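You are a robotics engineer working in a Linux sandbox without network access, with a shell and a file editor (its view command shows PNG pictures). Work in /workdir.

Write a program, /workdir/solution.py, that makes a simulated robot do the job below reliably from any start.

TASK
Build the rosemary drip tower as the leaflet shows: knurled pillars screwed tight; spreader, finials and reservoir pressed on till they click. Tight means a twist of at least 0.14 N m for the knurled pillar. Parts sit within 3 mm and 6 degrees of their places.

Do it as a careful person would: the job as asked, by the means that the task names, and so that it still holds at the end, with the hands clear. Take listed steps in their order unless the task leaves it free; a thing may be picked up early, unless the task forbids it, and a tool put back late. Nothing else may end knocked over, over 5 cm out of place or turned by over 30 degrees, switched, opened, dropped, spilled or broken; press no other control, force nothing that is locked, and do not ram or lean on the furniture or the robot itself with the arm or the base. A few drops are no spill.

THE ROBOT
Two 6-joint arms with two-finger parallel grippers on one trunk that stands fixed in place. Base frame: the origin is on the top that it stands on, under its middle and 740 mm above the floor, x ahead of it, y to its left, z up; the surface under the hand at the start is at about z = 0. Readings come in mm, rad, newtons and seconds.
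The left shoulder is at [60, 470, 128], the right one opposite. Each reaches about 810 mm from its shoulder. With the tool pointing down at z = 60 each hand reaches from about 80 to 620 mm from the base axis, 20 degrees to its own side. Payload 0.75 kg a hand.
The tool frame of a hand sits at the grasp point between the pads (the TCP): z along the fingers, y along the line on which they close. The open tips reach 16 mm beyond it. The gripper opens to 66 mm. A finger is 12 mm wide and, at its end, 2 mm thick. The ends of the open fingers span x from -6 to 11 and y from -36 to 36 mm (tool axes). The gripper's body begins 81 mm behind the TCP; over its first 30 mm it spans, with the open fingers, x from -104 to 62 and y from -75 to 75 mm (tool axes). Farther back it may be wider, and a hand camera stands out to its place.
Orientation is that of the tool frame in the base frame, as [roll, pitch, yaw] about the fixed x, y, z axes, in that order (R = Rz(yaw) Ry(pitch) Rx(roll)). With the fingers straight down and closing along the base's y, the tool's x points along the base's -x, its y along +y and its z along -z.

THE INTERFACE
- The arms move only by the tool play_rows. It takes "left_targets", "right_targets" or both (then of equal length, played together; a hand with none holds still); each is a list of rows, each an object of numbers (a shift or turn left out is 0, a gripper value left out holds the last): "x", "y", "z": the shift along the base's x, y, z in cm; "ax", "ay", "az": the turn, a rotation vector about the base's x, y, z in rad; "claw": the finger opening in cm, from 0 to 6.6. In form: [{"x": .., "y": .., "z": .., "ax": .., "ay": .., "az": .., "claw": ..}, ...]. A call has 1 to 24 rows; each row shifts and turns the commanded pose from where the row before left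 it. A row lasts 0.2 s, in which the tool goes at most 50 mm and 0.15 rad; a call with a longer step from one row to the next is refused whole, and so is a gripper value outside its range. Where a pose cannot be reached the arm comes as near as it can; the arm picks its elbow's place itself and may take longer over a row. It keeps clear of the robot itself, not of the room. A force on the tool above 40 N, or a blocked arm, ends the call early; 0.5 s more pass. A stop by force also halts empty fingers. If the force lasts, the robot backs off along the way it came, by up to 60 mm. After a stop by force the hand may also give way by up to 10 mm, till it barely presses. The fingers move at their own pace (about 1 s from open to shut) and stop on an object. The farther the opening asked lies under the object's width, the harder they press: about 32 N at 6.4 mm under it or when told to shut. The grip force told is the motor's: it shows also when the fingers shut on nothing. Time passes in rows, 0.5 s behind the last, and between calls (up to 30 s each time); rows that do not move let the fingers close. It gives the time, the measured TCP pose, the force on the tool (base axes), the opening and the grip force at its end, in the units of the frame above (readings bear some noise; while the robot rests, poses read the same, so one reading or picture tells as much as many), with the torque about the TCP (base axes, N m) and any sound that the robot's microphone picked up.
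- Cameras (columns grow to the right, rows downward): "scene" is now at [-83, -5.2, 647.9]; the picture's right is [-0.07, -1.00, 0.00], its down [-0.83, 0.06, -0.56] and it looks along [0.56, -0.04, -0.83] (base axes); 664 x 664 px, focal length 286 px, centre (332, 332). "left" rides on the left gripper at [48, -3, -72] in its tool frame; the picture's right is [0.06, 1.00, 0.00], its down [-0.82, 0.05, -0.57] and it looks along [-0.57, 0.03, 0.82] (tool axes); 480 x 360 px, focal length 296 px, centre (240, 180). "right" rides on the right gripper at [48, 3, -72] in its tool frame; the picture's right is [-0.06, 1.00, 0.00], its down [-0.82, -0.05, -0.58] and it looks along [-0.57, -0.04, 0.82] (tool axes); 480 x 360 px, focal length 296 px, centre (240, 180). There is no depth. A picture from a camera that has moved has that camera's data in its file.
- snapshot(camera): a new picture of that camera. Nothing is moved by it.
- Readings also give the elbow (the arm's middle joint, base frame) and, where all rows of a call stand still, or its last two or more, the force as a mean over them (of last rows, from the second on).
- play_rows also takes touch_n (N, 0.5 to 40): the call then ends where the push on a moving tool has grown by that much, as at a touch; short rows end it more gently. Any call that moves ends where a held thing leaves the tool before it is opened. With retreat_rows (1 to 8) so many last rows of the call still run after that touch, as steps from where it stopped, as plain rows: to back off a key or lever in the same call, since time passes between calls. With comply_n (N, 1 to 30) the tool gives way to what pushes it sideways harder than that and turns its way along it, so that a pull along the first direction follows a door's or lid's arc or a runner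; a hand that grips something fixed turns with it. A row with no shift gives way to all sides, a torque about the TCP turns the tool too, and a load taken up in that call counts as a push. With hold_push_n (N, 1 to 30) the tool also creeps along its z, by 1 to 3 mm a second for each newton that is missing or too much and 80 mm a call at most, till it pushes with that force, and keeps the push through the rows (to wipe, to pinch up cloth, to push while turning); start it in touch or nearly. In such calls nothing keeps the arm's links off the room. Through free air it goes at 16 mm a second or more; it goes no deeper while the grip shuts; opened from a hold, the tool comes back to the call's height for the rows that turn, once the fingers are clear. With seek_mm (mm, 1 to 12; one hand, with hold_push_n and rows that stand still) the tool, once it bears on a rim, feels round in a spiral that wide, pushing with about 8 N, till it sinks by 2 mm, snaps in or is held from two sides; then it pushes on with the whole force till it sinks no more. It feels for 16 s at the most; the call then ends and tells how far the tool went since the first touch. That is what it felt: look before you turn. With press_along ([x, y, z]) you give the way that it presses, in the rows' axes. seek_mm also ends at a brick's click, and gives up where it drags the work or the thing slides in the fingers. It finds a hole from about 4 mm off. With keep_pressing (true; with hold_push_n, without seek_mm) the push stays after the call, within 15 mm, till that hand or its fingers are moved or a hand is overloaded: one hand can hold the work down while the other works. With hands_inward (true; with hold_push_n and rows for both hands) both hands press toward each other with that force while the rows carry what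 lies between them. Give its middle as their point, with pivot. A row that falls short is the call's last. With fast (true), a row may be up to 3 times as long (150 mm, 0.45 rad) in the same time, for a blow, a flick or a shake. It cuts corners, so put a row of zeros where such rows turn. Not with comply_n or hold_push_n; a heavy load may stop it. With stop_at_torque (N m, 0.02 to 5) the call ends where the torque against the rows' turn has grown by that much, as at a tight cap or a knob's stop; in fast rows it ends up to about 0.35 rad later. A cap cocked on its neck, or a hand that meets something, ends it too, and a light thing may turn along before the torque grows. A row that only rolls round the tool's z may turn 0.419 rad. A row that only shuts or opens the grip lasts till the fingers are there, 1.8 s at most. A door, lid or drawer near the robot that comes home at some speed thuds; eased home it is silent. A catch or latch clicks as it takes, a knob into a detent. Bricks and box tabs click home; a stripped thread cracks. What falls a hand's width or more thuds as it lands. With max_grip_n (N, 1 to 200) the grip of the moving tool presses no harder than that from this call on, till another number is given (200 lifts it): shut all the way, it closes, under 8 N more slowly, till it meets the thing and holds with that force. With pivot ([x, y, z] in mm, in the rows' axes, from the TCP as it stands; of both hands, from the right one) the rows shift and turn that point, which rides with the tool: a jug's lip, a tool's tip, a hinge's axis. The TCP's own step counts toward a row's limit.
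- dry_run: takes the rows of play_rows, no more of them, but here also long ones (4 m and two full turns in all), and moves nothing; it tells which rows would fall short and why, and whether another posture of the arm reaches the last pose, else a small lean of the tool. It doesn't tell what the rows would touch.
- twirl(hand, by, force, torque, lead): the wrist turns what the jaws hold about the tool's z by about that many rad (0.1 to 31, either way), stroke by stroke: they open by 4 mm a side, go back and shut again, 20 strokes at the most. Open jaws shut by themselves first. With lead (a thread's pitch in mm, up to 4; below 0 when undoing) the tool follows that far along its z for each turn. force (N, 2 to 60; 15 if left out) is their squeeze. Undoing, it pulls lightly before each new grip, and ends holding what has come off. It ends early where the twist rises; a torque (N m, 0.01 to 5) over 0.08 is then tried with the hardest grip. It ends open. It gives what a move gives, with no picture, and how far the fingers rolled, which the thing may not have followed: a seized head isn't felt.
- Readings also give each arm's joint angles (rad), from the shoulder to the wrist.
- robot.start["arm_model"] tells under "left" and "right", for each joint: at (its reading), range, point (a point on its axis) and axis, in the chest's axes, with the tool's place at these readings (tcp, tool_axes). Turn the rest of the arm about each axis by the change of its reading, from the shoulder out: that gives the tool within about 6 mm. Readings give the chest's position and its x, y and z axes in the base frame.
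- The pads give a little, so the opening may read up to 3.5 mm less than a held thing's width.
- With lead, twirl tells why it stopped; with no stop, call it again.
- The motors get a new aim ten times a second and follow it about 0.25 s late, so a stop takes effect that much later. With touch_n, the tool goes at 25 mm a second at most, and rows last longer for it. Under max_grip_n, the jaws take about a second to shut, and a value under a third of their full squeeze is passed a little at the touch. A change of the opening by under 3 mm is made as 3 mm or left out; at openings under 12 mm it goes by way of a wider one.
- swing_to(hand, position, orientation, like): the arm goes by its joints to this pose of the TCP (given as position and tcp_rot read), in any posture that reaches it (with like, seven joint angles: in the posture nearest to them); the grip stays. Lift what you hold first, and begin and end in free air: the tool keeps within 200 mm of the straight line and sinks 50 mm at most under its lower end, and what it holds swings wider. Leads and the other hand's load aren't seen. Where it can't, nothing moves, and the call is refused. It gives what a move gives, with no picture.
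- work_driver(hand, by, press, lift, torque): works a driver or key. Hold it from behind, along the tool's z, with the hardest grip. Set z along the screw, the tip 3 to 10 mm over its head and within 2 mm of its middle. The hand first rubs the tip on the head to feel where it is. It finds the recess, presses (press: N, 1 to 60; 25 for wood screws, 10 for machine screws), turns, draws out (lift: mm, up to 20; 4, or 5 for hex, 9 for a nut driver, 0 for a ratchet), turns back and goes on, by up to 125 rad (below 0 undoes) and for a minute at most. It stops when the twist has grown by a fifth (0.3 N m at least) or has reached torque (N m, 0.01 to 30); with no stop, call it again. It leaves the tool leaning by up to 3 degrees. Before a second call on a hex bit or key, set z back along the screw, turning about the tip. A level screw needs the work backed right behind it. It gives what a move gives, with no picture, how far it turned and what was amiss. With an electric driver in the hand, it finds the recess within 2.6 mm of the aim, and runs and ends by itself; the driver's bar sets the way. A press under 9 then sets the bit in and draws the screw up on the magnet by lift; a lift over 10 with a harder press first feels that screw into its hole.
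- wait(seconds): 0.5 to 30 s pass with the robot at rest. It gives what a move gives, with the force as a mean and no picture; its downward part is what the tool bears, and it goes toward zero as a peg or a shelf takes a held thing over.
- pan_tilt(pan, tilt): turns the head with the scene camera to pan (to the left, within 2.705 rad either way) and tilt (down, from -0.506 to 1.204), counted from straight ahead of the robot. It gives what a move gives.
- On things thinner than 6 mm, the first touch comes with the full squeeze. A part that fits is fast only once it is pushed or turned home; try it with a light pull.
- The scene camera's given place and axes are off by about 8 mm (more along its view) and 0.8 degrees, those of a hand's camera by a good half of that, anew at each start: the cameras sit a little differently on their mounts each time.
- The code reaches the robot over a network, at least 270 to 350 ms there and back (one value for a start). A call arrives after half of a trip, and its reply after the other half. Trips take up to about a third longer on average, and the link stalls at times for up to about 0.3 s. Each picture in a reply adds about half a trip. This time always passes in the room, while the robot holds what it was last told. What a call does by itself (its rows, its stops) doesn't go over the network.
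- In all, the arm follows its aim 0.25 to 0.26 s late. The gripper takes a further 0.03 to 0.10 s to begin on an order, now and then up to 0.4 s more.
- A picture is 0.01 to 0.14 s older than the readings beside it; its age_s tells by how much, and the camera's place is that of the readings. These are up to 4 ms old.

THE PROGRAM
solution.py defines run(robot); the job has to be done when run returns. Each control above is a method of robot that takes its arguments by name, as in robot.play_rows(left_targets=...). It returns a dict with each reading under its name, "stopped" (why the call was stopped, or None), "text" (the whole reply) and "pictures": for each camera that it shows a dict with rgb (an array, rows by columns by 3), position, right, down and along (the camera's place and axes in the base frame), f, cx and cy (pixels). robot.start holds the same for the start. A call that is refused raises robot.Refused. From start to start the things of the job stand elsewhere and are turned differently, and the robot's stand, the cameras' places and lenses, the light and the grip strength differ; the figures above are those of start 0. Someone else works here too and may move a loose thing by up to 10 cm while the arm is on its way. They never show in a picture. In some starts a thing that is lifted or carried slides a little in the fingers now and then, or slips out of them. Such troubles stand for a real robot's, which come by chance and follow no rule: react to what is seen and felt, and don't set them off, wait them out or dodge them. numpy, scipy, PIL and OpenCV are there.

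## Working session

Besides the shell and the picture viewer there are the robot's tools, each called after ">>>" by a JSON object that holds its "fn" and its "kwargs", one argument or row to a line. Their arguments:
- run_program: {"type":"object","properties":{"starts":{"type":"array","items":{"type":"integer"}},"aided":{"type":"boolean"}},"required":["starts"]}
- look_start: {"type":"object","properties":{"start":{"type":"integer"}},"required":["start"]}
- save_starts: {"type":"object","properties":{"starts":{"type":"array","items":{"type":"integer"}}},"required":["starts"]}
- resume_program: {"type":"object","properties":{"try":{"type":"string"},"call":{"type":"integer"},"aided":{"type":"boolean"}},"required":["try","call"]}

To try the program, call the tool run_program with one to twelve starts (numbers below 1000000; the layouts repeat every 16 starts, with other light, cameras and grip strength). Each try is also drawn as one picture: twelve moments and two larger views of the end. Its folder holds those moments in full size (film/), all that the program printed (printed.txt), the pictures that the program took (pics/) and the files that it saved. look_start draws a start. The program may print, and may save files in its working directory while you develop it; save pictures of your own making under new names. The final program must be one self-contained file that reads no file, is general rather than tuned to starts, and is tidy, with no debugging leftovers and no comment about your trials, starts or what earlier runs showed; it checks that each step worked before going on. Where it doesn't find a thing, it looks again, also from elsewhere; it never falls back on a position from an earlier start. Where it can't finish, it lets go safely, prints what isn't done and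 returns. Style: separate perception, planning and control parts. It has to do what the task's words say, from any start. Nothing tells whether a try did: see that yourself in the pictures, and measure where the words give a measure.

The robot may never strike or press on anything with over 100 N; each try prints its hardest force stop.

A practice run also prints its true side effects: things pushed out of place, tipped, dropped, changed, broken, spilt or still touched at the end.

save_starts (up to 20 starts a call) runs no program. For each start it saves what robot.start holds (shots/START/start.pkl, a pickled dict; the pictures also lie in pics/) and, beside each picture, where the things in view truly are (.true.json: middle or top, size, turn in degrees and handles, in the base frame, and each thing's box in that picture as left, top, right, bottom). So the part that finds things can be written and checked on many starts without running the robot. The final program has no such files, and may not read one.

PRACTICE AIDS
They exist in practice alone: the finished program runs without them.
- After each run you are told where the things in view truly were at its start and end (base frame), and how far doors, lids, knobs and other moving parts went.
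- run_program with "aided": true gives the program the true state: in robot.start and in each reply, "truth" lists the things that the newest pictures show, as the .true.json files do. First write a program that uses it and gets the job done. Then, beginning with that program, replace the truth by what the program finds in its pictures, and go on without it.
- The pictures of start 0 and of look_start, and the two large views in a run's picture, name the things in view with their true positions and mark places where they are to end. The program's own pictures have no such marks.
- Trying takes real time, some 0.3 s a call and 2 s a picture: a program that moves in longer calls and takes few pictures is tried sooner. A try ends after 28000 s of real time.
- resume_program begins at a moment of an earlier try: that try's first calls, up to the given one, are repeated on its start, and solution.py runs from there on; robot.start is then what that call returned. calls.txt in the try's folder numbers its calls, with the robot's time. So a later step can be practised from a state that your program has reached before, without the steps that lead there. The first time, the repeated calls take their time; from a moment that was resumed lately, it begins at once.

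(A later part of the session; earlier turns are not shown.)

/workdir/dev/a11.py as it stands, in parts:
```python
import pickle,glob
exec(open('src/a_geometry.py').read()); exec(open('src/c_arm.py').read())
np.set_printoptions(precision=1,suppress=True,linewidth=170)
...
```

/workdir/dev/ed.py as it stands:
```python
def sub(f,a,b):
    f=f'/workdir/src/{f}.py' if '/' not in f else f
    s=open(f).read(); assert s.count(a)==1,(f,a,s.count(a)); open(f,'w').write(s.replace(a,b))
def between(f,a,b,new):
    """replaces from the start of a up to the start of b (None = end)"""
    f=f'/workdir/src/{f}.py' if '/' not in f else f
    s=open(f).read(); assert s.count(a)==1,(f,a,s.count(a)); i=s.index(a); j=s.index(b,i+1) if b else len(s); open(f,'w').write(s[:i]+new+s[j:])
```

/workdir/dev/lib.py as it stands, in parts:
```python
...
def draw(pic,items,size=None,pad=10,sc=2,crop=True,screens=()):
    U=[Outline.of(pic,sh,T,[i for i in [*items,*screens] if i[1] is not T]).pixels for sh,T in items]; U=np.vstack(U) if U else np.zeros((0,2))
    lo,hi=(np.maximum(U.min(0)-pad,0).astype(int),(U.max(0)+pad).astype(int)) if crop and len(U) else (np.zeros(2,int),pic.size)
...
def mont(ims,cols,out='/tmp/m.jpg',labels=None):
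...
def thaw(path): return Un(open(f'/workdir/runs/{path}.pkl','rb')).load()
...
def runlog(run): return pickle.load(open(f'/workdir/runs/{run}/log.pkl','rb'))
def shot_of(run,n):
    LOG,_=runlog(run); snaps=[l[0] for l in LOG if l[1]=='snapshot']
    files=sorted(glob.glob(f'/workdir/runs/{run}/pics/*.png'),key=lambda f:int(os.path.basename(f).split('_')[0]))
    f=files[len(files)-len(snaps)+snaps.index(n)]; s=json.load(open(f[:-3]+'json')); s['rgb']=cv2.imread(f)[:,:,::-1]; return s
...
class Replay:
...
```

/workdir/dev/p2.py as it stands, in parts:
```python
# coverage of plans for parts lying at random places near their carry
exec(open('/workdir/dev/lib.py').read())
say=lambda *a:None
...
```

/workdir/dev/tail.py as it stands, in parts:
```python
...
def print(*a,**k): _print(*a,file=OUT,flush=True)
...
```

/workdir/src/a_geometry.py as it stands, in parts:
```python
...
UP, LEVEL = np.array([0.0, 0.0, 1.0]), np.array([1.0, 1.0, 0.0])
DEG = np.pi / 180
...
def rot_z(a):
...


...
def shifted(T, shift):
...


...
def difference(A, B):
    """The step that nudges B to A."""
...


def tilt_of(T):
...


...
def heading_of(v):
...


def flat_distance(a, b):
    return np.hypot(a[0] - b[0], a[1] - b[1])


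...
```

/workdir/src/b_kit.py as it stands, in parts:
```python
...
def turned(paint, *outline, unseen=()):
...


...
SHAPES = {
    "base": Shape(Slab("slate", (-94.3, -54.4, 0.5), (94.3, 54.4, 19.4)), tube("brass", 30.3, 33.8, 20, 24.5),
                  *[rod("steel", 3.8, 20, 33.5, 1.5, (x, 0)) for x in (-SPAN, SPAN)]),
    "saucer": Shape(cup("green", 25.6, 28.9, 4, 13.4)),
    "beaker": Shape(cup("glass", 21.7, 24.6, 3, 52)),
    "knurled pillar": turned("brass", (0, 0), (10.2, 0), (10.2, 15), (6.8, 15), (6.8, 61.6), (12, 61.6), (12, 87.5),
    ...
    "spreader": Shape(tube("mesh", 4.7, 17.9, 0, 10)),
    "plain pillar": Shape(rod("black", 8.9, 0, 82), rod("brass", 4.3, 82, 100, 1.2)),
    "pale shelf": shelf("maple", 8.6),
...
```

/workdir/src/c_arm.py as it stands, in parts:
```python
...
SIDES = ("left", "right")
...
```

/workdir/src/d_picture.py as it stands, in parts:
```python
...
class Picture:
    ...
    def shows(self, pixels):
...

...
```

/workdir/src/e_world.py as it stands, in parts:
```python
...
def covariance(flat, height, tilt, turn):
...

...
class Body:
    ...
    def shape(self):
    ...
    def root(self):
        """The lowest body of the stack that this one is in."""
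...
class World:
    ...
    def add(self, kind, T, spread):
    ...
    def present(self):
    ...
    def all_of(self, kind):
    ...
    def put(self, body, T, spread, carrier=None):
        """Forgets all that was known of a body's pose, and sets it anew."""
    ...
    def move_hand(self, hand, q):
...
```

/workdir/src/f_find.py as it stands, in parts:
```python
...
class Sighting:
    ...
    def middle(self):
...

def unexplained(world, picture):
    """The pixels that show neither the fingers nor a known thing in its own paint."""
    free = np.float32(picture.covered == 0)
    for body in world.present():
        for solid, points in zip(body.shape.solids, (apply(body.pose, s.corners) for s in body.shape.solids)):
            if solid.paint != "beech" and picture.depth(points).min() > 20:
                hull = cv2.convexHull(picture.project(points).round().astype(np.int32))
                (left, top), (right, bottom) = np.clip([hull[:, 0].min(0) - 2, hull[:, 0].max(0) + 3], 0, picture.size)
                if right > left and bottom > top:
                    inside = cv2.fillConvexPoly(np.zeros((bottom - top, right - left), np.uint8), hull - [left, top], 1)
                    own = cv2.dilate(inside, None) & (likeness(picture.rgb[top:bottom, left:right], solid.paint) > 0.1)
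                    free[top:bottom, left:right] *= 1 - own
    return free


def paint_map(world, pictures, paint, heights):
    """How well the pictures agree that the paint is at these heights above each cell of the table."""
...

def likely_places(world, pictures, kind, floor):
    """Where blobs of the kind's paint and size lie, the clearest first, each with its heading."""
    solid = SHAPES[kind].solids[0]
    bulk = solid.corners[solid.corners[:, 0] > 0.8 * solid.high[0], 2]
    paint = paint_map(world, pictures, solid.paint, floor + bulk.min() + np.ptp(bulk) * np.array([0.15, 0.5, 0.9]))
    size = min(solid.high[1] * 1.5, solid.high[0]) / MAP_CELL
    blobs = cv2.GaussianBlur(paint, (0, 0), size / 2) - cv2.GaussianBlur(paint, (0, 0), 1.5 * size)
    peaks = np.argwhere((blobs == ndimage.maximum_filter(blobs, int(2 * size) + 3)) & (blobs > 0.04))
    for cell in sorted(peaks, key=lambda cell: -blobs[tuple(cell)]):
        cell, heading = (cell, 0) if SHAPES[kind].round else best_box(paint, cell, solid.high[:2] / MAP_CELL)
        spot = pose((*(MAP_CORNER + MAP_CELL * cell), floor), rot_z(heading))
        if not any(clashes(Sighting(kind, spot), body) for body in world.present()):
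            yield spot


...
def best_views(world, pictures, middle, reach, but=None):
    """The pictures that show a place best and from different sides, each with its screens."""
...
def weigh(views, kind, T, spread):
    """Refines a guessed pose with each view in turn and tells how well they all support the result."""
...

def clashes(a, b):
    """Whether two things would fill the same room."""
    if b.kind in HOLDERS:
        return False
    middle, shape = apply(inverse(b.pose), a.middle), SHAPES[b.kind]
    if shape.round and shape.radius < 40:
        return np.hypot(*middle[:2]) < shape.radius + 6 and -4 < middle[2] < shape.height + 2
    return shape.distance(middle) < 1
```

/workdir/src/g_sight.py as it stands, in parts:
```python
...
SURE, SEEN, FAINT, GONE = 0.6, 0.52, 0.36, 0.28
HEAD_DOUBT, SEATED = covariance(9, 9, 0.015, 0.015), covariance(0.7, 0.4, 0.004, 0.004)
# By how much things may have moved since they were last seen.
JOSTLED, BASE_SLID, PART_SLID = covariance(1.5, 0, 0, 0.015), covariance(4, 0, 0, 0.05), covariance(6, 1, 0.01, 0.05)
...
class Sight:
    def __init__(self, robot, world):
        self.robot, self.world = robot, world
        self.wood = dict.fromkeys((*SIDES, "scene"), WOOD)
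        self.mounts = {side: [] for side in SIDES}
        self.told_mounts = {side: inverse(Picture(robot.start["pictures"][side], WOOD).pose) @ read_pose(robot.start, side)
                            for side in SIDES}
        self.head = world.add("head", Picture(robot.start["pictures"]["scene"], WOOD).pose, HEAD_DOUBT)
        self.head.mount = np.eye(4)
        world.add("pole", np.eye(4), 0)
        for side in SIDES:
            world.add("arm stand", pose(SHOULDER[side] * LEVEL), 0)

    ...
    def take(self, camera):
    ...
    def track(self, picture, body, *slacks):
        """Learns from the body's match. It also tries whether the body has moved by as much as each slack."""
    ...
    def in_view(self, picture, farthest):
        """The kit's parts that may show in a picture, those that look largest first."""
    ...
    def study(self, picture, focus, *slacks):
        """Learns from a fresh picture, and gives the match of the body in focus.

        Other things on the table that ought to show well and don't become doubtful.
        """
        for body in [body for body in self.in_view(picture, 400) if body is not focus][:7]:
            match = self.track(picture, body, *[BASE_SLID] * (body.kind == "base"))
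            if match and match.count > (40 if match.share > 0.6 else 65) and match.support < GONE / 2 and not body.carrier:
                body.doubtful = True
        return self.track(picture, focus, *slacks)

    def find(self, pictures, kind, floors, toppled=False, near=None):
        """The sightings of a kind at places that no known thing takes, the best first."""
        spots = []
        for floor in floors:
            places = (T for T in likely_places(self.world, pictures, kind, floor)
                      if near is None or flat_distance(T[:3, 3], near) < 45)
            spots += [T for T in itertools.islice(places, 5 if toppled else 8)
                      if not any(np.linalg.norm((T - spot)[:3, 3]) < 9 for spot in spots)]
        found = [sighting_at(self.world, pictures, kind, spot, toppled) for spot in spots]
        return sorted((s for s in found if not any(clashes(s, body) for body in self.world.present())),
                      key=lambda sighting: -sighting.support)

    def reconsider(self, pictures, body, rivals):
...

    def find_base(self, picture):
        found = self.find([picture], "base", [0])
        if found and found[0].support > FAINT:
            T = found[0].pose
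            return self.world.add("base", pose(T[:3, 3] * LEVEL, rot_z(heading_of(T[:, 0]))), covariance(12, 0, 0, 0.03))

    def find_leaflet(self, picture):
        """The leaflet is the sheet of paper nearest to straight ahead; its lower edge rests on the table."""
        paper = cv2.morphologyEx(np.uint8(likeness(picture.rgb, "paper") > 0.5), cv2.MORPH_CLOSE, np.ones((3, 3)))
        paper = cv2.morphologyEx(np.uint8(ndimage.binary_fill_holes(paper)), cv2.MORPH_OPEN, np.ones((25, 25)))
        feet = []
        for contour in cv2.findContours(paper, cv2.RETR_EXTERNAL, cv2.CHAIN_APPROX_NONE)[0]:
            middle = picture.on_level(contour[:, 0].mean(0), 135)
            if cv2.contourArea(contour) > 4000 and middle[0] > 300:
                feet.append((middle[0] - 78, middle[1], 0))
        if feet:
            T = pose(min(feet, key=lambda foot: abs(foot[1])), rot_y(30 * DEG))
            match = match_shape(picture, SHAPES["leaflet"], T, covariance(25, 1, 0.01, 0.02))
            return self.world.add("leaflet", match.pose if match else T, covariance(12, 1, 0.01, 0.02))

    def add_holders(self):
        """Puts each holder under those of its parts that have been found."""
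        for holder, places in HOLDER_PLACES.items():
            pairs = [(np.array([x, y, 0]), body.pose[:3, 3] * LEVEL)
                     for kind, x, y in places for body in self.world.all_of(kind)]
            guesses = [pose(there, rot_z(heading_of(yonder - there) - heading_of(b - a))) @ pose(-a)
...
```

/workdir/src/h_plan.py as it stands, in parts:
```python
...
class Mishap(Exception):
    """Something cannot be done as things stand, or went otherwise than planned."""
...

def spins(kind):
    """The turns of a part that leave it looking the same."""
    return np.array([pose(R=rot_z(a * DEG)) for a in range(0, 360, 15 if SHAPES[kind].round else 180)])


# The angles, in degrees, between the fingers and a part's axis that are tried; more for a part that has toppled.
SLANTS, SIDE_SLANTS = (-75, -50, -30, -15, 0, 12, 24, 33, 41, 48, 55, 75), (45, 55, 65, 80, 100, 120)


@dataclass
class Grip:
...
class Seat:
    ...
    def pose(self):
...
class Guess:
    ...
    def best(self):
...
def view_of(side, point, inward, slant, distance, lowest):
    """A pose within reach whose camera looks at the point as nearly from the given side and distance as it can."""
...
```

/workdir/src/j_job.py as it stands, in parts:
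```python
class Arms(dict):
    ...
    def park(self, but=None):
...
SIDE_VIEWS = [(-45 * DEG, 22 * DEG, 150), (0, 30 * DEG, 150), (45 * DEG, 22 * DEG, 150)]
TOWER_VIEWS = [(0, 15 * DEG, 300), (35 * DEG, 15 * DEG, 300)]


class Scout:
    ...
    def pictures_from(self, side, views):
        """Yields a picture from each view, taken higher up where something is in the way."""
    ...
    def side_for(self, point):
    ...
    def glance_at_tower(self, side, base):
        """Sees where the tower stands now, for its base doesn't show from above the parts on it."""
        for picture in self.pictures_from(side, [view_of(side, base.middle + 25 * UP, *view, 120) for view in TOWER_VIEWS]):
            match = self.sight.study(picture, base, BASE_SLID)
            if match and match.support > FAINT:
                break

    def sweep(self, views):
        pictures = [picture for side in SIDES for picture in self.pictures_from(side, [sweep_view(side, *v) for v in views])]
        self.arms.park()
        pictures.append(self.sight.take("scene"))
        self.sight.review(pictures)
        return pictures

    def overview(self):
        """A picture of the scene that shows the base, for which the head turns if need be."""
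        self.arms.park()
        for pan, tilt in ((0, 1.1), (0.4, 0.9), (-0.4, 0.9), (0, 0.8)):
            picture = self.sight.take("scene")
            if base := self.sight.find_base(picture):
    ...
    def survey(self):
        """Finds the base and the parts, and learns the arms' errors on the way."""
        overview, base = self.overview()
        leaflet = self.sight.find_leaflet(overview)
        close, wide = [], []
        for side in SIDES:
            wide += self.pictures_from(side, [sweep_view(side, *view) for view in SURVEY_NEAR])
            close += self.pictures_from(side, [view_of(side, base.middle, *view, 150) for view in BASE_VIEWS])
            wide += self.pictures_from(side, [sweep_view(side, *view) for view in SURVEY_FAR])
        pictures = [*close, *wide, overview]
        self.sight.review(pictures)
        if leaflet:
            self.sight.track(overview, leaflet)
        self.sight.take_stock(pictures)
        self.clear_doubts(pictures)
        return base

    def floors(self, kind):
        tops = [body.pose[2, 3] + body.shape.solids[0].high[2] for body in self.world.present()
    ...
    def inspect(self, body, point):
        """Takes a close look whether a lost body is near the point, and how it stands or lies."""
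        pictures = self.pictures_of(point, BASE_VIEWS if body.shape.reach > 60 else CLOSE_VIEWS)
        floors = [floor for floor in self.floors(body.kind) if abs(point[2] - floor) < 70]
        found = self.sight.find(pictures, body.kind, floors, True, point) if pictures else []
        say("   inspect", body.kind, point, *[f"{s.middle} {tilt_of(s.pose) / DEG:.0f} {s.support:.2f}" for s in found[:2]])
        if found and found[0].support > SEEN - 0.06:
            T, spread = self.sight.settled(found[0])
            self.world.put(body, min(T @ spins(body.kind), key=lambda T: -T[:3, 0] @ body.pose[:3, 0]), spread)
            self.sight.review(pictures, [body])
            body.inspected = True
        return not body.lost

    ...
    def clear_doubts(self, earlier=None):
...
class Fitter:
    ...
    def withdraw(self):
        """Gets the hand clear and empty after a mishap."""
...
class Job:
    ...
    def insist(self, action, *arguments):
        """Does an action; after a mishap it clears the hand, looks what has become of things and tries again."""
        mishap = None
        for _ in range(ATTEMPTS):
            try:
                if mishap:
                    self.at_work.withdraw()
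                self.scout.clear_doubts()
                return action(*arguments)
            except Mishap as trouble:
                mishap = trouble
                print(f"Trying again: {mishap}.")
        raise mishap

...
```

```bash
cd /workdir; cat > /tmp/e.py <<'E'
from ed import *
sub('f_find','''def likely_places(world, pictures, kind, floor):
    """Where blobs of the kind's paint and size lie, the clearest first, each with its heading."""''','''def likely_places(world, pictures, kind, floor, backdrop=()):
    """Where blobs of the kind's paint and size lie that the backdrop lacks, the clearest first, each with its heading."""''')
sub('f_find','''    paint = paint_map(world, pictures, solid.paint, floor + bulk.min() + np.ptp(bulk) * np.array([0.15, 0.5, 0.9]))
''','''    heights = floor + bulk.min() + np.ptp(bulk) * np.array([0.15, 0.5, 0.9])
    paint = np.maximum(paint_map(world, pictures, solid.paint, heights) - paint_map(world, backdrop, solid.paint, heights), 0)
''')
sub('f_find','''def clashes(a, b):''','''def is_mirage(world, backdrop, sighting):
    """Whether a sighting is but a shadow or a print, which the backdrop shows nearly as well."""
    views = best_views(world, backdrop, sighting.middle, SHAPES[sighting.kind].reach)
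    return weigh(views, sighting.kind, sighting.pose, covariance(2, 2, 0.03, 0.03)).support > 0.6 * sighting.support


def clashes(a, b):''')
sub('g_sight','''        self.mounts = {side: [] for side in SIDES}
''','''        self.mounts, self.backdrop = {side: [] for side in SIDES}, []
''')
sub('g_sight','likely_places(self.world, pictures, kind, floor)','likely_places(self.world, pictures, kind, floor, self.backdrop)')
sub('g_sight','''        return sorted((s for s in found if not any(clashes(s, body) for body in self.world.present())),
                      key=lambda sighting: -sighting.support)
''','''        found = [s for s in found if s.support and not any(clashes(s, body) for body in self.world.present())]
        return sorted((s for s in found if not is_mirage(self.world, self.backdrop, s)), key=lambda s: -s.support)

    def keep_backdrop(self, pictures):
        """Keeps pictures with all parts blanked out, to tell later on what is new on the table."""
        for picture in pictures:
            picture.covered[unexplained(self.world, picture) == 0] = 1
        self.backdrop = pictures
''')
between('g_sight','''        Other things on the table that ought''','''    def find(self''','''        Other things on the table that ought to show well and don't become doubtful; the tower is judged as a whole.
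        """
        evidence = {}
        for body in [body for body in self.in_view(picture, 400) if body is not focus][:7]:
            match = self.track(picture, body, *[BASE_SLID] * (body.kind == "base"))
            if match and not body.root.carrier:
                evidence.setdefault(body.root, []).append((match.support, match.count * (1.6 if match.share > 0.6 else 1)))
        for thing, matches in evidence.items():
            supports, weights = np.transpose(matches)
            if weights.sum() > 65 and np.average(supports, weights=weights) < GONE / 2:
                thing.doubtful = True
        return self.track(picture, focus, *slacks)

''')
between('g_sight','''    def find_base(self''','''    def find_leaflet''','''    def find_base(self, picture):
        found = self.find([picture], "base", [0])
        if found and found[0].support > FAINT:
            return self.world.add("base", on_table(found[0].pose), BASE_DOUBT)

    def find_tower(self, pictures, base):
        """Tries the base, with all that stands on it, where it was and at each likely place; tells whether it shows."""
        before, found = base.pose, []
        base.lost = True
        spots = [before, *itertools.islice(likely_places(self.world, pictures, "base", 0, self.backdrop), 4)]
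        base.lost = False
        for spot in spots:
            base.local = nearest_spin("base", spot, before)
            for spread in (covariance(10, 1, 0.002, 0.1), BASE_SLID):
                views = best_views(self.world, pictures, base.middle, base.shape.reach, base)
                sighting = weigh(views, "base", base.pose, spread)
                base.local = on_table(sighting.pose)
            found.append(sighting)
        say("  tower", *[f"{s.middle} {s.support:.2f}" for s in found])
        base.local, best = before, max(found, key=lambda sighting: sighting.support)
        if best.support > SEEN - 0.08:
            self.world.put(base, on_table(best.pose), BASE_SLID)
        return not base.doubtful

''')
sub('g_sight','''HEAD_DOUBT, SEATED = covariance(9, 9, 0.015, 0.015), covariance(0.7, 0.4, 0.004, 0.004)
''','''HEAD_DOUBT, BASE_DOUBT = covariance(9, 9, 0.015, 0.015), covariance(12, 0, 0, 0.03)
SEATED = covariance(0.7, 0.4, 0.004, 0.004)
''')
sub('a_geometry','''def flat_distance(a, b):''','''def on_table(T):
    return pose(T[:3, 3] * LEVEL, rot_z(heading_of(T[:, 0])))


def flat_distance(a, b):''')
between('h_plan','def spins(kind):','# The angles, in degrees','')
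sub('f_find','''def unexplained(world''','''def spins(kind):
    """The turns of a part that leave it looking the same."""
    return np.array([pose(R=rot_z(a * DEG)) for a in range(0, 360, 15 if SHAPES[kind].round else 180)])


def nearest_spin(kind, T, like):
    return max(T @ spins(kind), key=lambda turned: turned[:3, 0] @ like[:3, 0])


def unexplained(world''')
sub('j_job','min(T @ spins(body.kind), key=lambda T: -T[:3, 0] @ body.pose[:3, 0])','nearest_spin(body.kind, T, body.pose)')
sub('j_job','''            if match and match.support > FAINT:
                break
''','''            if match and match.support > FAINT:
                return
        base.doubtful = True
        self.locate_tower(base)

    def locate_tower(self, base):
        """Finds a tower that has been moved: if need be from above, but first without moving an arm."""
        if not self.sight.find_tower([self.sight.take(camera) for camera in (*SIDES, "scene")], base):
            side = self.side_for(base.middle)
            top = max(body.pose[2, 3] + body.shape.height for body in self.world.present() if body.root is base)
            pictures = list(self.pictures_from(side, [view_of(side, base.middle, *view, top + 60) for view in HIGH_VIEWS]))
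            self.arms.park()
            if not self.sight.find_tower([*pictures, self.sight.take("scene")], base):
                raise Mishap("the tower is nowhere to be seen")
''')
sub('j_job','''TOWER_VIEWS = [(0, 15 * DEG, 300), (35 * DEG, 15 * DEG, 300)]
''','''TOWER_VIEWS = [(0, 15 * DEG, 300), (35 * DEG, 15 * DEG, 300)]
HIGH_VIEWS = [(-45 * DEG, 0, 400), (0, -10 * DEG, 400), (45 * DEG, 0, 400)]
''')
sub('j_job','''        self.clear_doubts(pictures)
''','''        self.clear_doubts(pictures)
        if not any(body.lost for body in self.world.bodies):
            self.sight.keep_backdrop(pictures)
''')
sub('j_job','''            try:
                if mishap:
                    self.at_work.withdraw()
''','''            try:
                if base.doubtful:
                    self.scout.locate_tower(base)
                if mishap:
                    self.at_work.withdraw()
''')
sub('j_job','''        mishap = None
''','''        base, mishap = self.tower["base"][0], None
''')
sub('f_find','key=lambda turned: turned[:3, 0]','key=lambda spun: spun[:3, 0]')
E
cd dev; PYTHONPATH=. python3 /tmp/e.py; cd ..
cat >> dev/lib.py <<'E'
def pics_of(job,run,ns):
    cams={l[0]:l for l in runlog(run)[0] if l[1]=='snapshot'}; out=[]; keep={h:(h.q,h.opening) for h in job.world.hands.values()}
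    for n in ns:
        if n in cams:
            c=cams[n][2]['camera']; job.sight.robot=Replay(run,n)
            if c in SIDES: job.world.hands[c].opening=[l[3][c+'_width'] for l in runlog(run)[0] if l[0]<=n and c+'_width' in l[3]][-1]
            out.append(job.sight.take(c))
    for h,(q,o) in keep.items(): job.world.move_hand(h,q); h.opening=o
    return out
def cks_of(run): return sorted(int(f.split('ck')[-1][:-4]) for f in glob.glob(f'/workdir/runs/{run}/ck*.pkl'))
def backdrop_of(run):
    n=cks_of(run)[0]; j=thaw(f'{run}/ck{n}'); j.sight.keep_backdrop(pics_of(j,run,range(n))[:29]); return j.sight.backdrop
E
cat > /tmp/q.py <<'E'
exec(open('/workdir/dev/lib.py').read())
say=print
run='030_start51'; B=backdrop_of(run); cks=cks_of(run); print(cks)
job=thaw(f'{run}/ck{cks[-2]}'); W=job.world
LOG=runlog(run)[0]; sn=[l[0] for l in LOG if l[1]=='snapshot' and l[0]>cks[-2]]; print(sn[:60])
for l in LOG:
    if l[0] in sn[4:12:2]: print(l[0],[(t['centre'],t['tilt']) for t in l[3]['truth'] if 'plain' in t['name']])
body=max(W.all_of('plain pillar'),key=lambda b:b.middle[0]); print([b.middle for b in W.all_of('plain pillar')])
for b in W.all_of('plain pillar'): b.lost=True
for ns in (sn[4:7],sn[7:10]):
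    P=pics_of(job,run,ns)
    for bd in ([],B):
        job.sight.backdrop=bd; t=time.time(); F=job.sight.find(P,'plain pillar',job.scout.floors('plain pillar'),True)
        print(len(bd),round(time.time()-t),[f'{s.middle.round()} {tilt_of(s.pose)/DEG:.0f} {s.support:.2f}' for s in F[:6]])
mont([p.rgb[::-1,::-1,::-1] for p in pics_of(job,run,sn[4:10])],3)
E
python3 /tmp/q.py
```

```text
[81, 124, 190, 396, 499, 545, 637, 686, 779, 838, 917]
[840, 844, 846, 856, 866, 868, 870, 873, 875, 877, 881, 883, 889, 891, 894, 917, 920, 927, 929, 931, 937, 939, 941, 948, 950, 952, 958, 960, 962, 969, 971, 973, 979, 981, 983, 990, 992, 994, 1000]
866 [([370.0, 106.0, 58.0], 0), ([321.0, 25.0, 9.0], 90)]
870 [([370.0, 106.0, 58.0], 0), ([321.0, 25.0, 9.0], 90)]
875 [([370.0, 106.0, 58.0], 0), ([321.0, 25.0, 9.0], 90)]
881 [([370.0, 106.0, 58.0], 0), ([321.0, 25.0, 9.0], 90)]
[array([369.04, 108.56,  58.19]), array([293.92, 108.39,  58.2 ])]
0 6 ['[370. 109.  57.] 0 0.88', '[369. 109.  58.] 0 0.85', '[477. -83.  39.] 108 0.61', '[472. -89.  39.] 107 0.48', '[ 508. -119.   19.] 110 0.39', '[223.  71.  19.] 89 0.38']
29 7 ['[370. 109.  57.] 0 0.88', '[320.  28.   8.] 89 0.63', '[233.  82.  34.] 88 0.44', '[437. 111.  23.] 88 0.43', '[444. 116.  14.] 89 0.42', '[160.  80. 126.] 93 0.19']
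0 2 ['[362. 125.  50.] 0 0.82', '[366. 115.  55.] 0 0.81', '[371. 103.  61.] 3 0.70', '[387.  64.  78.] 0 0.33', '[382.  75.  67.] 0 0.29', '[440. -57. 167.] 0 0.16']
29 3 ['[362. 125.  50.] 0 0.82', '[371. 103.  61.] 3 0.70', '[356. 139.  54.] 23 0.69', '[388.  63.  78.] 0 0.31', '[382.  75.  67.] 0 0.29', '[440. -57. 167.] 0 0.16']
```

View /tmp/m.jpg

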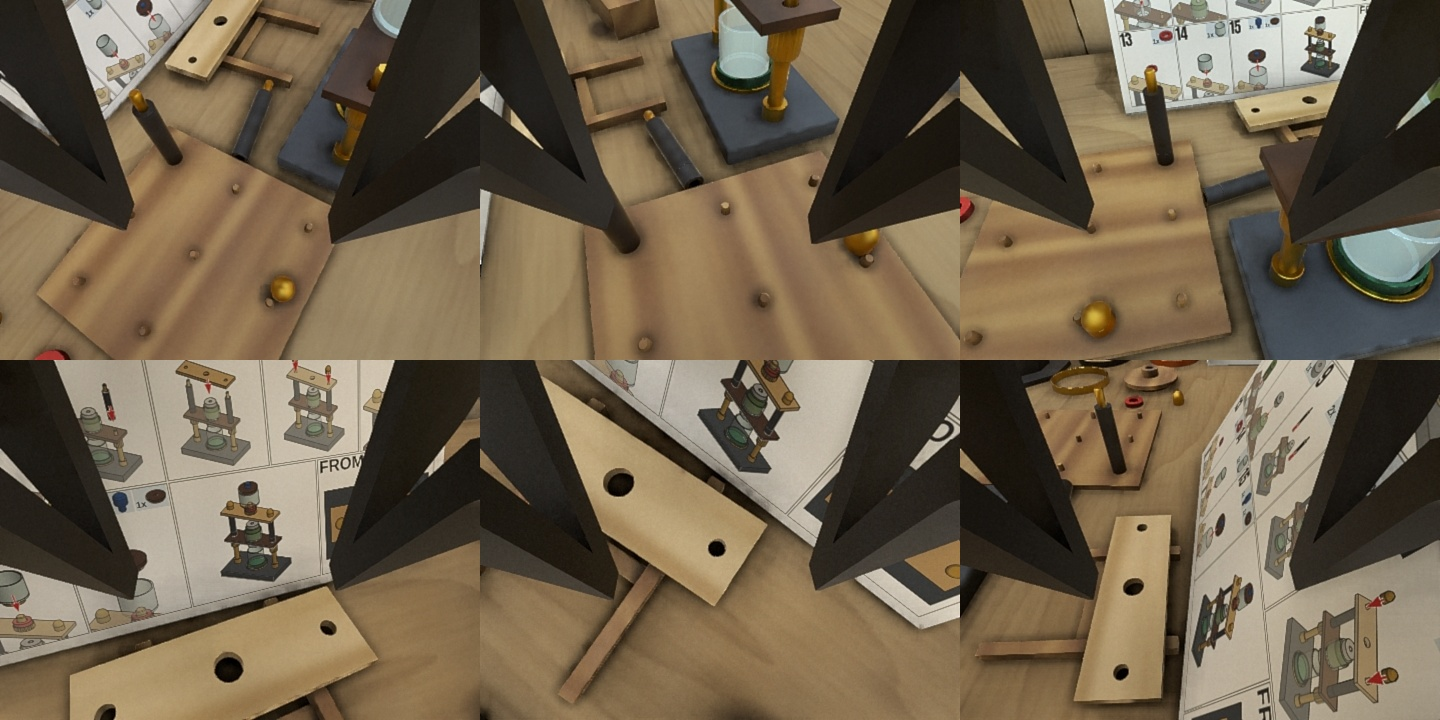

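```bash
cd /workdir
cat > /tmp/q.py <<'E'
exec(open('/workdir/dev/lib.py').read())
say=lambda *a:None
rng=np.random.default_rng(0)
for run in ['027_start33','027_start36','026_start29','026_start30']:
    B=backdrop_of(run); cks=cks_of(run); LOG,LOOKS=runlog(run); out=[]
    scene=[l[0] for l in LOG if l[1]=='snapshot' and l[2]['camera']=='scene']
    for k in [0,3,6,10,13,16,18,-1,-2]:
        job=thaw(f'{run}/ck{cks[{-1:18,-2:0}.get(k,k)]}'); job.sight.backdrop=B; b=job.tower['base'][0]; T=b.pose
        ns=[scene[-1]] if k==-1 else [scene[0]] if k==-2 else [min(l['n'] for l in LOOKS if l['n']>cks[k])]
        P=pics_of(job,run,ns); b.local=shifted(b.local,rot_z(rng.random()*6.3)@[30+70*rng.random(),0,0])@pose(R=rot_z(.3)); b.doubtful=True
        job.sight.backdrop=[]
        ok=job.sight.find_tower(P,b); d=difference(b.pose,T); out.append(f'{k}:{"ok" if ok else "NO"} {np.linalg.norm(d[:3]):.0f}/{d[5]/DEG:.0f}')
    print(run,' | '.join(out))
E
python3 /tmp/q.py
```

```text
027_start33 0:ok 0/0 | 3:ok 0/-0 | 6:ok 1/0 | 10:ok 1/0 | 13:ok 0/-0 | 16:ok 1/0 | 18:ok 1/-0 | -1:NO 42/17 | -2:ok 0/-0
027_start36 0:ok 0/-0 | 3:ok 0/-0 | 6:ok 1/-0 | 10:ok 1/0 | 13:NO 99/17 | 16:ok 1/0 | 18:NO 57/17 | -1:NO 81/17 | -2:ok 0/-0
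026_start29 0:NO 92/17 | 3:NO 55/17 | 6:NO 53/17 | 10:NO 54/17 | 13:ok 1/0 | 16:NO 74/17 | 18:NO 88/17 | -1:NO 47/17 | -2:ok 0/0
026_start30 0:NO 41/17 | 3:NO 86/17 | 6:NO 34/17 | 10:NO 44/17 | 13:NO 71/17 | 16:ok 0/0 | 18:NO 96/17 | -1:NO 37/17 | -2:ok 0/-0
```

```bash
cd /workdir; cat > /tmp/q2.py <<'E'
exec(open('/workdir/dev/lib.py').read())
say=print; np.set_printoptions(precision=0)
ims=[]
for run,k in [('026_start29',0),('026_start30',6),('027_start33',-1),('026_start30',-1)]:
    cks=cks_of(run); LOG,LOOKS=runlog(run)
    scene=[l[0] for l in LOG if l[1]=='snapshot' and l[2]['camera']=='scene']
    job=thaw(f'{run}/ck{cks[{-1:18,-2:0}.get(k,k)]}'); job.sight.backdrop=[]; b=job.tower['base'][0]; T=b.pose
    ns=[scene[-1]] if k==-1 else [min(l['n'] for l in LOOKS if l['n']>cks[k])]
    P=pics_of(job,run,ns); print(b.middle); job.sight.find_tower(P,b)
    im=draw(P[0],[(b.shape,T)],size=380,pad=60); ims.append(im)
mont(ims,4)
E
python3 /tmp/q2.py
```

```text
[ 290. -104.   17.]
  tower [ 290. -104.   17.] 0.00 [268. -44.  17.] 0.00
[165. -75.  17.]
  tower [165. -75.  17.] 0.00 [ 184. -100.   17.] 0.00
[299. -16.  17.]
  tower [298. -17.  17.] 0.30 [ 356. -656.   17.] 0.00 [ 432. -700.   17.] 0.00 [298. -17.  17.] 0.30 [-144.   20.   17.] 0.00
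[165. -77.  17.]
  tower [164. -74.  17.] 0.32 [ 292. -608.   17.] 0.00 [164. -74.  17.] 0.32 [612. 684.  17.] 0.00 [ 408. -608.   17.] 0.00
```

View /tmp/m.jpg

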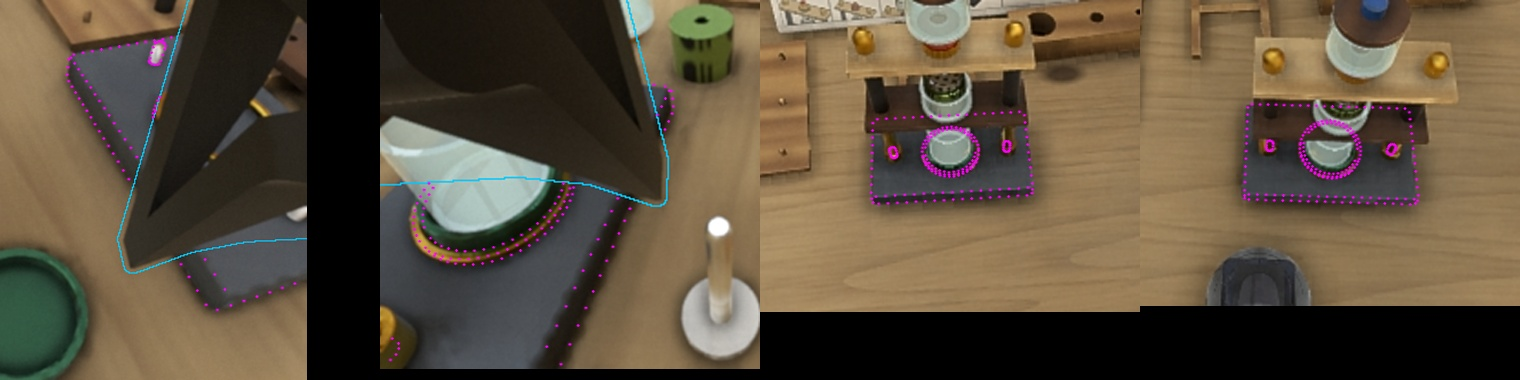

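```bash
cd /workdir; sed -i 's/if best.support > SEEN - 0.08:/if best.support > GONE:/' src/g_sight.py; grep -n "best.support" src/g_sight.py; KEEP=0 EXP=dev/x4.py ./mk; df -h . | tail -1
```

```text
189:        if best.support > GONE:
/dev/vda        252G  5.3G   76G   7% /
```

>>> {"fn": "run_program", "kwargs": {
  "starts": [46,47,48,49,50,51],
  "aided": true
}}

```text
start 46: the program ran to its end; ended at 3467 s after 2066 calls; force stops 1, the hardest at 40 N; side effects: rail honey tipped; rail honey was pushed out of place; picture: runs/031_start46/film.png
truly, at the start (base frame, mm): tower base middle [165.0, -73.0, 17.0], turned -90.0 degrees; drip saucer middle [170.0, -318.0, 7.0], turned -160.0 degrees; beaker middle [70.0, -251.0, 26.0], turned 95.0 degrees; plain pillar middle [376.0, 192.0, 58.0], turned -88.0 degrees; plain pillar middle [301.0, 189.0, 58.0], turned -88.0 degrees; dark shelf middle [329.0, 44.0, 16.0], turned -85.0 degrees; pale shelf middle [405.0, 51.0, 16.0], turned -85.0 degrees; herb chamber middle [343.0, -397.0, 31.0], turned 154.0 degrees; stem filter middle [277.0, -99.0, 35.0], turned 18.0 degrees; rosemary basket middle [228.0, 71.0, 19.0], turned 167.0 degrees; drip nozzle middle [408.0, -180.0, 46.0], turned -81.0 degrees; sealing ring middle [439.0, 311.0, 4.0], turned -90.0 degrees; reservoir lid middle [305.0, -251.0, 8.0], turned 121.0 degrees; vent stopper middle [417.0, -239.0, 41.0], turned -81.0 degrees; knurled pillar middle [370.0, 332.0, 63.0], turned -88.0 degrees; finial middle [138.0, 312.0, 11.0], turned 39.0 degrees
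truly, at the end (base frame, mm): tower base middle [165.0, -74.0, 17.0], turned -90.0 degrees; drip saucer middle [164.0, -73.0, 27.0], turned -147.0 degrees; beaker middle [163.0, -74.0, 51.0], turned 74.0 degrees; plain pillar middle [165.0, -6.0, 166.0], turned 15.0 degrees; plain pillar middle [164.0, -142.0, 166.0], turned -88.0 degrees; dark shelf middle [164.0, -73.0, 112.0], turned -90.0 degrees; pale shelf middle [165.0, -73.0, 202.0], turned -90.0 degrees; herb chamber middle [164.0, -73.0, 115.0], turned -130.0 degrees; rosemary basket middle [165.0, -73.0, 139.0], turned -104.0 degrees; drip nozzle middle [165.0, -72.0, 212.0], turned -42.0 degrees; reservoir lid middle [165.0, -72.0, 280.0], turned 164.0 degrees; vent stopper middle [165.0, -71.0, 300.0], turned 76.0 degrees; knurled pillar middle [165.0, -6.0, 75.0], turned -69.0 degrees; finial middle [164.0, -141.0, 217.0], turned 143.0 degrees; knurled pillar middle [164.0, -142.0, 75.0], turned -146.0 degrees; finial middle [165.0, -6.0, 217.0], turned -88.0 degrees
cpu 213 calls 2066 The tower is built.

start 47: the program ran to its end; ended at 2572 s after 1745 calls; force stops 0; side effects: none; picture: runs/031_start47/film.png
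truly, at the start (base frame, mm): tower base middle [265.0, -4.0, 17.0], turned 92.0 degrees; drip saucer middle [305.0, -475.0, 7.0], turned -34.0 degrees; beaker middle [377.0, -232.0, 26.0], turned 171.0 degrees; plain pillar middle [420.0, 155.0, 58.0], turned -90.0 degrees; plain pillar middle [345.0, 155.0, 58.0], turned -90.0 degrees; dark shelf middle [381.0, 15.0, 16.0], turned -97.0 degrees; pale shelf middle [456.0, 6.0, 16.0], turned -97.0 degrees; herb chamber middle [160.0, -272.0, 31.0], turned 161.0 degrees; stem filter middle [278.0, -171.0, 35.0], turned -124.0 degrees; rosemary basket middle [515.0, 336.0, 19.0], turned 44.0 degrees; drip nozzle middle [465.0, -276.0, 46.0], turned -96.0 degrees; sealing ring middle [313.0, 295.0, 12.0], turned -113.0 degrees; reservoir lid middle [186.0, -167.0, 8.0], turned 131.0 degrees; vent stopper middle [459.0, -336.0, 41.0], turned -96.0 degrees; knurled pillar middle [420.0, 295.0, 63.0], turned -90.0 degrees; finial middle [114.0, 16.0, 11.0], turned -55.0 degrees
truly, at the end (base frame, mm): tower base middle [265.0, -4.0, 17.0], turned 92.0 degrees; drip saucer middle [264.0, -3.0, 27.0], turned 42.0 degrees; beaker middle [264.0, -3.0, 51.0], turned 107.0 degrees; plain pillar middle [267.0, -72.0, 166.0], turned -120.0 degrees; plain pillar middle [262.0, 64.0, 166.0], turned 71.0 degrees; dark shelf middle [264.0, -4.0, 112.0], turned -88.0 degrees; pale shelf middle [264.0, -4.0, 202.0], turned -88.0 degrees; herb chamber middle [264.0, -2.0, 115.0], turned 165.0 degrees; stem filter middle [264.0, -2.0, 132.0], turned -111.0 degrees; rosemary basket middle [264.0, -2.0, 139.0], turned -1.0 degrees; drip nozzle middle [263.0, -5.0, 212.0], turned -50.0 degrees; reservoir lid middle [263.0, -4.0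, 280.0], turned -172.0 degrees; vent stopper middle [263.0, -4.0, 288.0], turned -6.0 degrees; knurled pillar middle [267.0, -72.0, 75.0], turned -142.0 degrees; finial middle [267.0, -72.0, 217.0], turned -8.0 degrees; knurled pillar middle [263.0, 64.0, 75.0], turned -117.0 degrees
cpu 174 calls 1745 The tower is built.

start 48: the program ran to its end; ended at 2229 s after 1458 calls; force stops 1, the hardest at 40 N; side effects: none; picture: runs/031_start48/film.png
truly, at the start (base frame, mm): tower base middle [237.0, -35.0, 17.0], turned 91.0 degrees; drip saucer middle [69.0, -165.0, 7.0], turned -32.0 degrees; beaker middle [308.0, -307.0, 26.0], turned -44.0 degrees; plain pillar middle [436.0, 146.0, 58.0], turned -92.0 degrees; plain pillar middle [361.0, 148.0, 58.0], turned -92.0 degrees; dark shelf middle [391.0, -1.0, 16.0], turned -97.0 degrees; pale shelf middle [466.0, -10.0, 16.0], turned -97.0 degrees; herb chamber middle [565.0, -304.0, 31.0], turned -163.0 degrees; stem filter middle [272.0, -185.0, 35.0], turned -138.0 degrees; rosemary basket middle [340.0, 311.0, 27.0], turned 73.0 degrees; drip nozzle middle [451.0, -316.0, 46.0], turned -90.0 degrees; sealing ring middle [255.0, 148.0, 10.0], turned 1.0 degrees; reservoir lid middle [217.0, -426.0, 8.0], turned -27.0 degrees; vent stopper middle [451.0, -376.0, 41.0], turned -90.0 degrees; knurled pillar middle [440.0, 286.0, 63.0], turned -92.0 degrees; finial middle [102.0, 93.0, 11.0], turned 145.0 degrees
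truly, at the end (base frame, mm): tower base middle [227.0, -37.0, 17.0], turned 89.0 degrees; drip saucer middle [228.0, -37.0, 27.0], turned -55.0 degrees; beaker middle [229.0, -36.0, 51.0], turned -20.0 degrees; plain pillar middle [228.0, 31.0, 166.0], turned -121.0 degrees; plain pillar middle [226.0, -105.0, 166.0], turned -107.0 degrees; dark shelf middle [227.0, -36.0, 112.0], turned -91.0 degrees; pale shelf middle [228.0, -36.0, 202.0], turned -90.0 degrees; herb chamber middle [227.0, -36.0, 115.0], turned -88.0 degrees; stem filter middle [228.0, -36.0, 132.0], turned -108.0 degrees; rosemary basket middle [228.0, -36.0, 139.0], turned 29.0 degrees; drip nozzle middle [227.0, -36.0, 212.0], turned -31.0 degrees; reservoir lid middle [227.0, -36.0, 280.0], turned -87.0 degrees; vent stopper middle [227.0, -36.0, 288.0], turned -16.0 degrees; knurled pillar middle [226.0, -105.0, 75.0], turned -145.0 degrees; finial middle [226.0, -105.0, 217.0], turned 138.0 degrees; knurled pillar middle [228.0, 31.0, 75.0], turned -133.0 degrees
cpu 76 calls 1458 The tower is built.

start 49: the program ran to its end; ended at 2457 s after 1604 calls; force stops 2, the hardest at 40 N; side effects: none; picture: runs/031_start49/film.png
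truly, at the start (base frame, mm): tower base middle [291.0, -17.0, 17.0], turned -93.0 degrees; drip saucer middle [172.0, -233.0, 7.0], turned -66.0 degrees; beaker middle [298.0, -223.0, 26.0], turned 76.0 degrees; plain pillar middle [471.0, 191.0, 58.0], turned -88.0 degrees; plain pillar middle [396.0, 188.0, 58.0], turned -88.0 degrees; dark shelf middle [404.0, -10.0, 16.0], turned -90.0 degrees; pale shelf middle [480.0, -10.0, 16.0], turned -90.0 degrees; herb chamber middle [381.0, -225.0, 31.0], turned -108.0 degrees; stem filter middle [200.0, -423.0, 35.0], turned -10.0 degrees; rosemary basket middle [81.0, 263.0, 19.0], turned -16.0 degrees; drip nozzle middle [466.0, -229.0, 46.0], turned -87.0 degrees; sealing ring middle [412.0, 150.0, 9.0], turned -178.0 degrees; reservoir lid middle [415.0, -429.0, 8.0], turned 26.0 degrees; vent stopper middle [469.0, -289.0, 41.0], turned -87.0 degrees; knurled pillar middle [465.0, 331.0, 63.0], turned -88.0 degrees; finial middle [123.0, -4.0, 11.0], turned 76.0 degrees
truly, at the end (base frame, mm): tower base middle [291.0, -19.0, 17.0], turned -93.0 degrees; drip saucer middle [291.0, -19.0, 27.0], turned -68.0 degrees; beaker middle [291.0, -19.0, 51.0], turned 91.0 degrees; plain pillar middle [287.0, -87.0, 166.0], turned -125.0 degrees; plain pillar middle [295.0, 49.0, 166.0], turned 14.0 degrees; dark shelf middle [291.0, -18.0, 112.0], turned -93.0 degrees; pale shelf middle [292.0, -19.0, 202.0], turned -93.0 degrees; herb chamber middle [290.0, -19.0, 115.0], turned -78.0 degrees; stem filter middle [290.0, -19.0, 132.0], turned -100.0 degrees; rosemary basket middle [290.0, -19.0, 139.0], turned -146.0 degrees; drip nozzle middle [292.0, -19.0, 212.0], turned -57.0 degrees; sealing ring middle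 [292.0, -19.0, 220.0], turned 179.0 degrees; reservoir lid middle [292.0, -19.0, 280.0], turned 41.0 degrees; vent stopper middle [292.0, -19.0, 288.0], turned -57.0 degrees; knurled pillar middle [287.0, -87.0, 75.0], turned -134.0 degrees; finial middle [295.0, 49.0, 217.0], turned 61.0 degrees
cpu 182 calls 1604 The tower is built.

start 50: the program ran to its end; ended at 2425 s after 1747 calls; force stops 2, the hardest at 41 N; side effects: none; picture: runs/031_start50/film.png
truly, at the start (base frame, mm): tower base middle [216.0, -88.0, 17.0], turned -90.0 degrees; drip saucer middle [88.0, -157.0, 7.0], turned -86.0 degrees; beaker middle [324.0, -410.0, 26.0], turned 54.0 degrees; plain pillar middle [370.0, 55.0, 58.0], turned -90.0 degrees; plain pillar middle [295.0, 55.0, 58.0], turned -90.0 degrees; dark shelf middle [338.0, -139.0, 16.0], turned -88.0 degrees; pale shelf middle [414.0, -135.0, 16.0], turned -88.0 degrees; herb chamber middle [519.0, -393.0, 31.0], turned 133.0 degrees; stem filter middle [278.0, -550.0, 35.0], turned 143.0 degrees; rosemary basket middle [478.0, 173.0, 19.0], turned 142.0 degrees; drip nozzle middle [405.0, -365.0, 46.0], turned -90.0 degrees; sealing ring middle [152.0, 226.0, 4.0], turned -169.0 degrees; reservoir lid middle [118.0, -313.0, 8.0], turned -90.0 degrees; vent stopper middle [405.0, -425.0, 41.0], turned -90.0 degrees; knurled pillar middle [370.0, 195.0, 63.0], turned -90.0 degrees; finial middle [80.0, 140.0, 11.0], turned -141.0 degrees
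truly, at the end (base frame, mm): tower base middle [214.0, -88.0, 17.0], turned -90.0 degrees; drip saucer middle [214.0, -89.0, 27.0], turned -101.0 degrees; beaker middle [213.0, -90.0, 51.0], turned 98.0 degrees; plain pillar middle [210.0, -20.0, 167.0], turned -169.0 degrees; plain pillar middle [209.0, -156.0, 167.0], turned -98.0 degrees; dark shelf middle [215.0, -88.0, 112.0], turned -90.0 degrees; pale shelf middle [204.0, -89.0, 202.0], turned -90.0 degrees; herb chamber middle [216.0, -88.0, 115.0], turned 117.0 degrees; rosemary basket middle [215.0, -88.0, 139.0], turned 108.0 degrees; drip nozzle middle [202.0, -90.0, 212.0], turned -21.0 degrees; reservoir lid middle [194.0, -89.0, 279.0], turned 48.0 degrees; vent stopper middle [196.0, -91.0, 294.0], turned -124.0 degrees; knurled pillar middle [214.0, -156.0, 75.0], turned -145.0 degrees; finial middle [203.0, -156.0, 218.0], turned 150.0 degrees; knurled pillar middle [215.0, -20.0, 75.0], turned -119.0 degrees; finial middle [204.0, -20.0, 218.0], turned 91.0 degrees
cpu 103 calls 1747 Giving up: the stopper does not sit flat. Not fitted: stopper.

start 51: the program ran to its end; ended at 2074 s after 1380 calls; force stops 0; side effects: none; picture: runs/031_start51/film.png
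truly, at the start (base frame, mm): tower base middle [224.0, -36.0, 17.0], turned -89.0 degrees; drip saucer middle [127.0, -221.0, 7.0], turned 85.0 degrees; beaker middle [246.0, -512.0, 26.0], turned -5.0 degrees; plain pillar middle [370.0, 105.0, 58.0], turned -90.0 degrees; plain pillar middle [295.0, 105.0, 58.0], turned -90.0 degrees; dark shelf middle [350.0, -78.0, 16.0], turned -86.0 degrees; pale shelf middle [426.0, -72.0, 16.0], turned -86.0 degrees; herb chamber middle [225.0, -227.0, 31.0], turned 80.0 degrees; stem filter middle [41.0, -178.0, 35.0], turned -50.0 degrees; rosemary basket middle [68.0, 163.0, 19.0], turned -176.0 degrees; drip nozzle middle [336.0, -307.0, 46.0], turned -77.0 degrees; sealing ring middle [345.0, 312.0, 4.0], turned -65.0 degrees; reservoir lid middle [468.0, -356.0, 8.0], turned -50.0 degrees; vent stopper middle [350.0, -365.0, 41.0], turned -77.0 degrees; knurled pillar middle [370.0, 245.0, 63.0], turned -90.0 degrees; finial middle [216.0, 161.0, 19.0], turned 179.0 degrees
truly, at the end (base frame, mm): tower base middle [224.0, -37.0, 17.0], turned -89.0 degrees; drip saucer middle [224.0, -36.0, 27.0], turned 114.0 degrees; beaker middle [224.0, -35.0, 51.0], turned 70.0 degrees; plain pillar middle [225.0, -105.0, 166.0], turned -120.0 degrees; plain pillar middle [223.0, 31.0, 166.0], turned -33.0 degrees; dark shelf middle [224.0, -36.0, 112.0], turned -89.0 degrees; pale shelf middle [223.0, -36.0, 202.0], turned -89.0 degrees; herb chamber middle [224.0, -36.0, 115.0], turned 143.0 degrees; stem filter middle [224.0, -36.0, 132.0], turned -63.0 degrees; rosemary basket middle [224.0, -36.0, 139.0], turned -143.0 degrees; drip nozzle middle [223.0, -37.0, 212.0], turned -32.0 degrees; reservoir lid middle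 [222.0, -38.0, 280.0], turned 44.0 degrees; vent stopper middle [222.0, -37.0, 288.0], turned -17.0 degrees; knurled pillar middle [225.0, -105.0, 75.0], turned -135.0 degrees; finial middle [223.0, 31.0, 217.0], turned 177.0 degrees; knurled pillar middle [223.0, 31.0, 75.0], turned -133.0 degrees
cpu 81 calls 1380 The tower is built.
```

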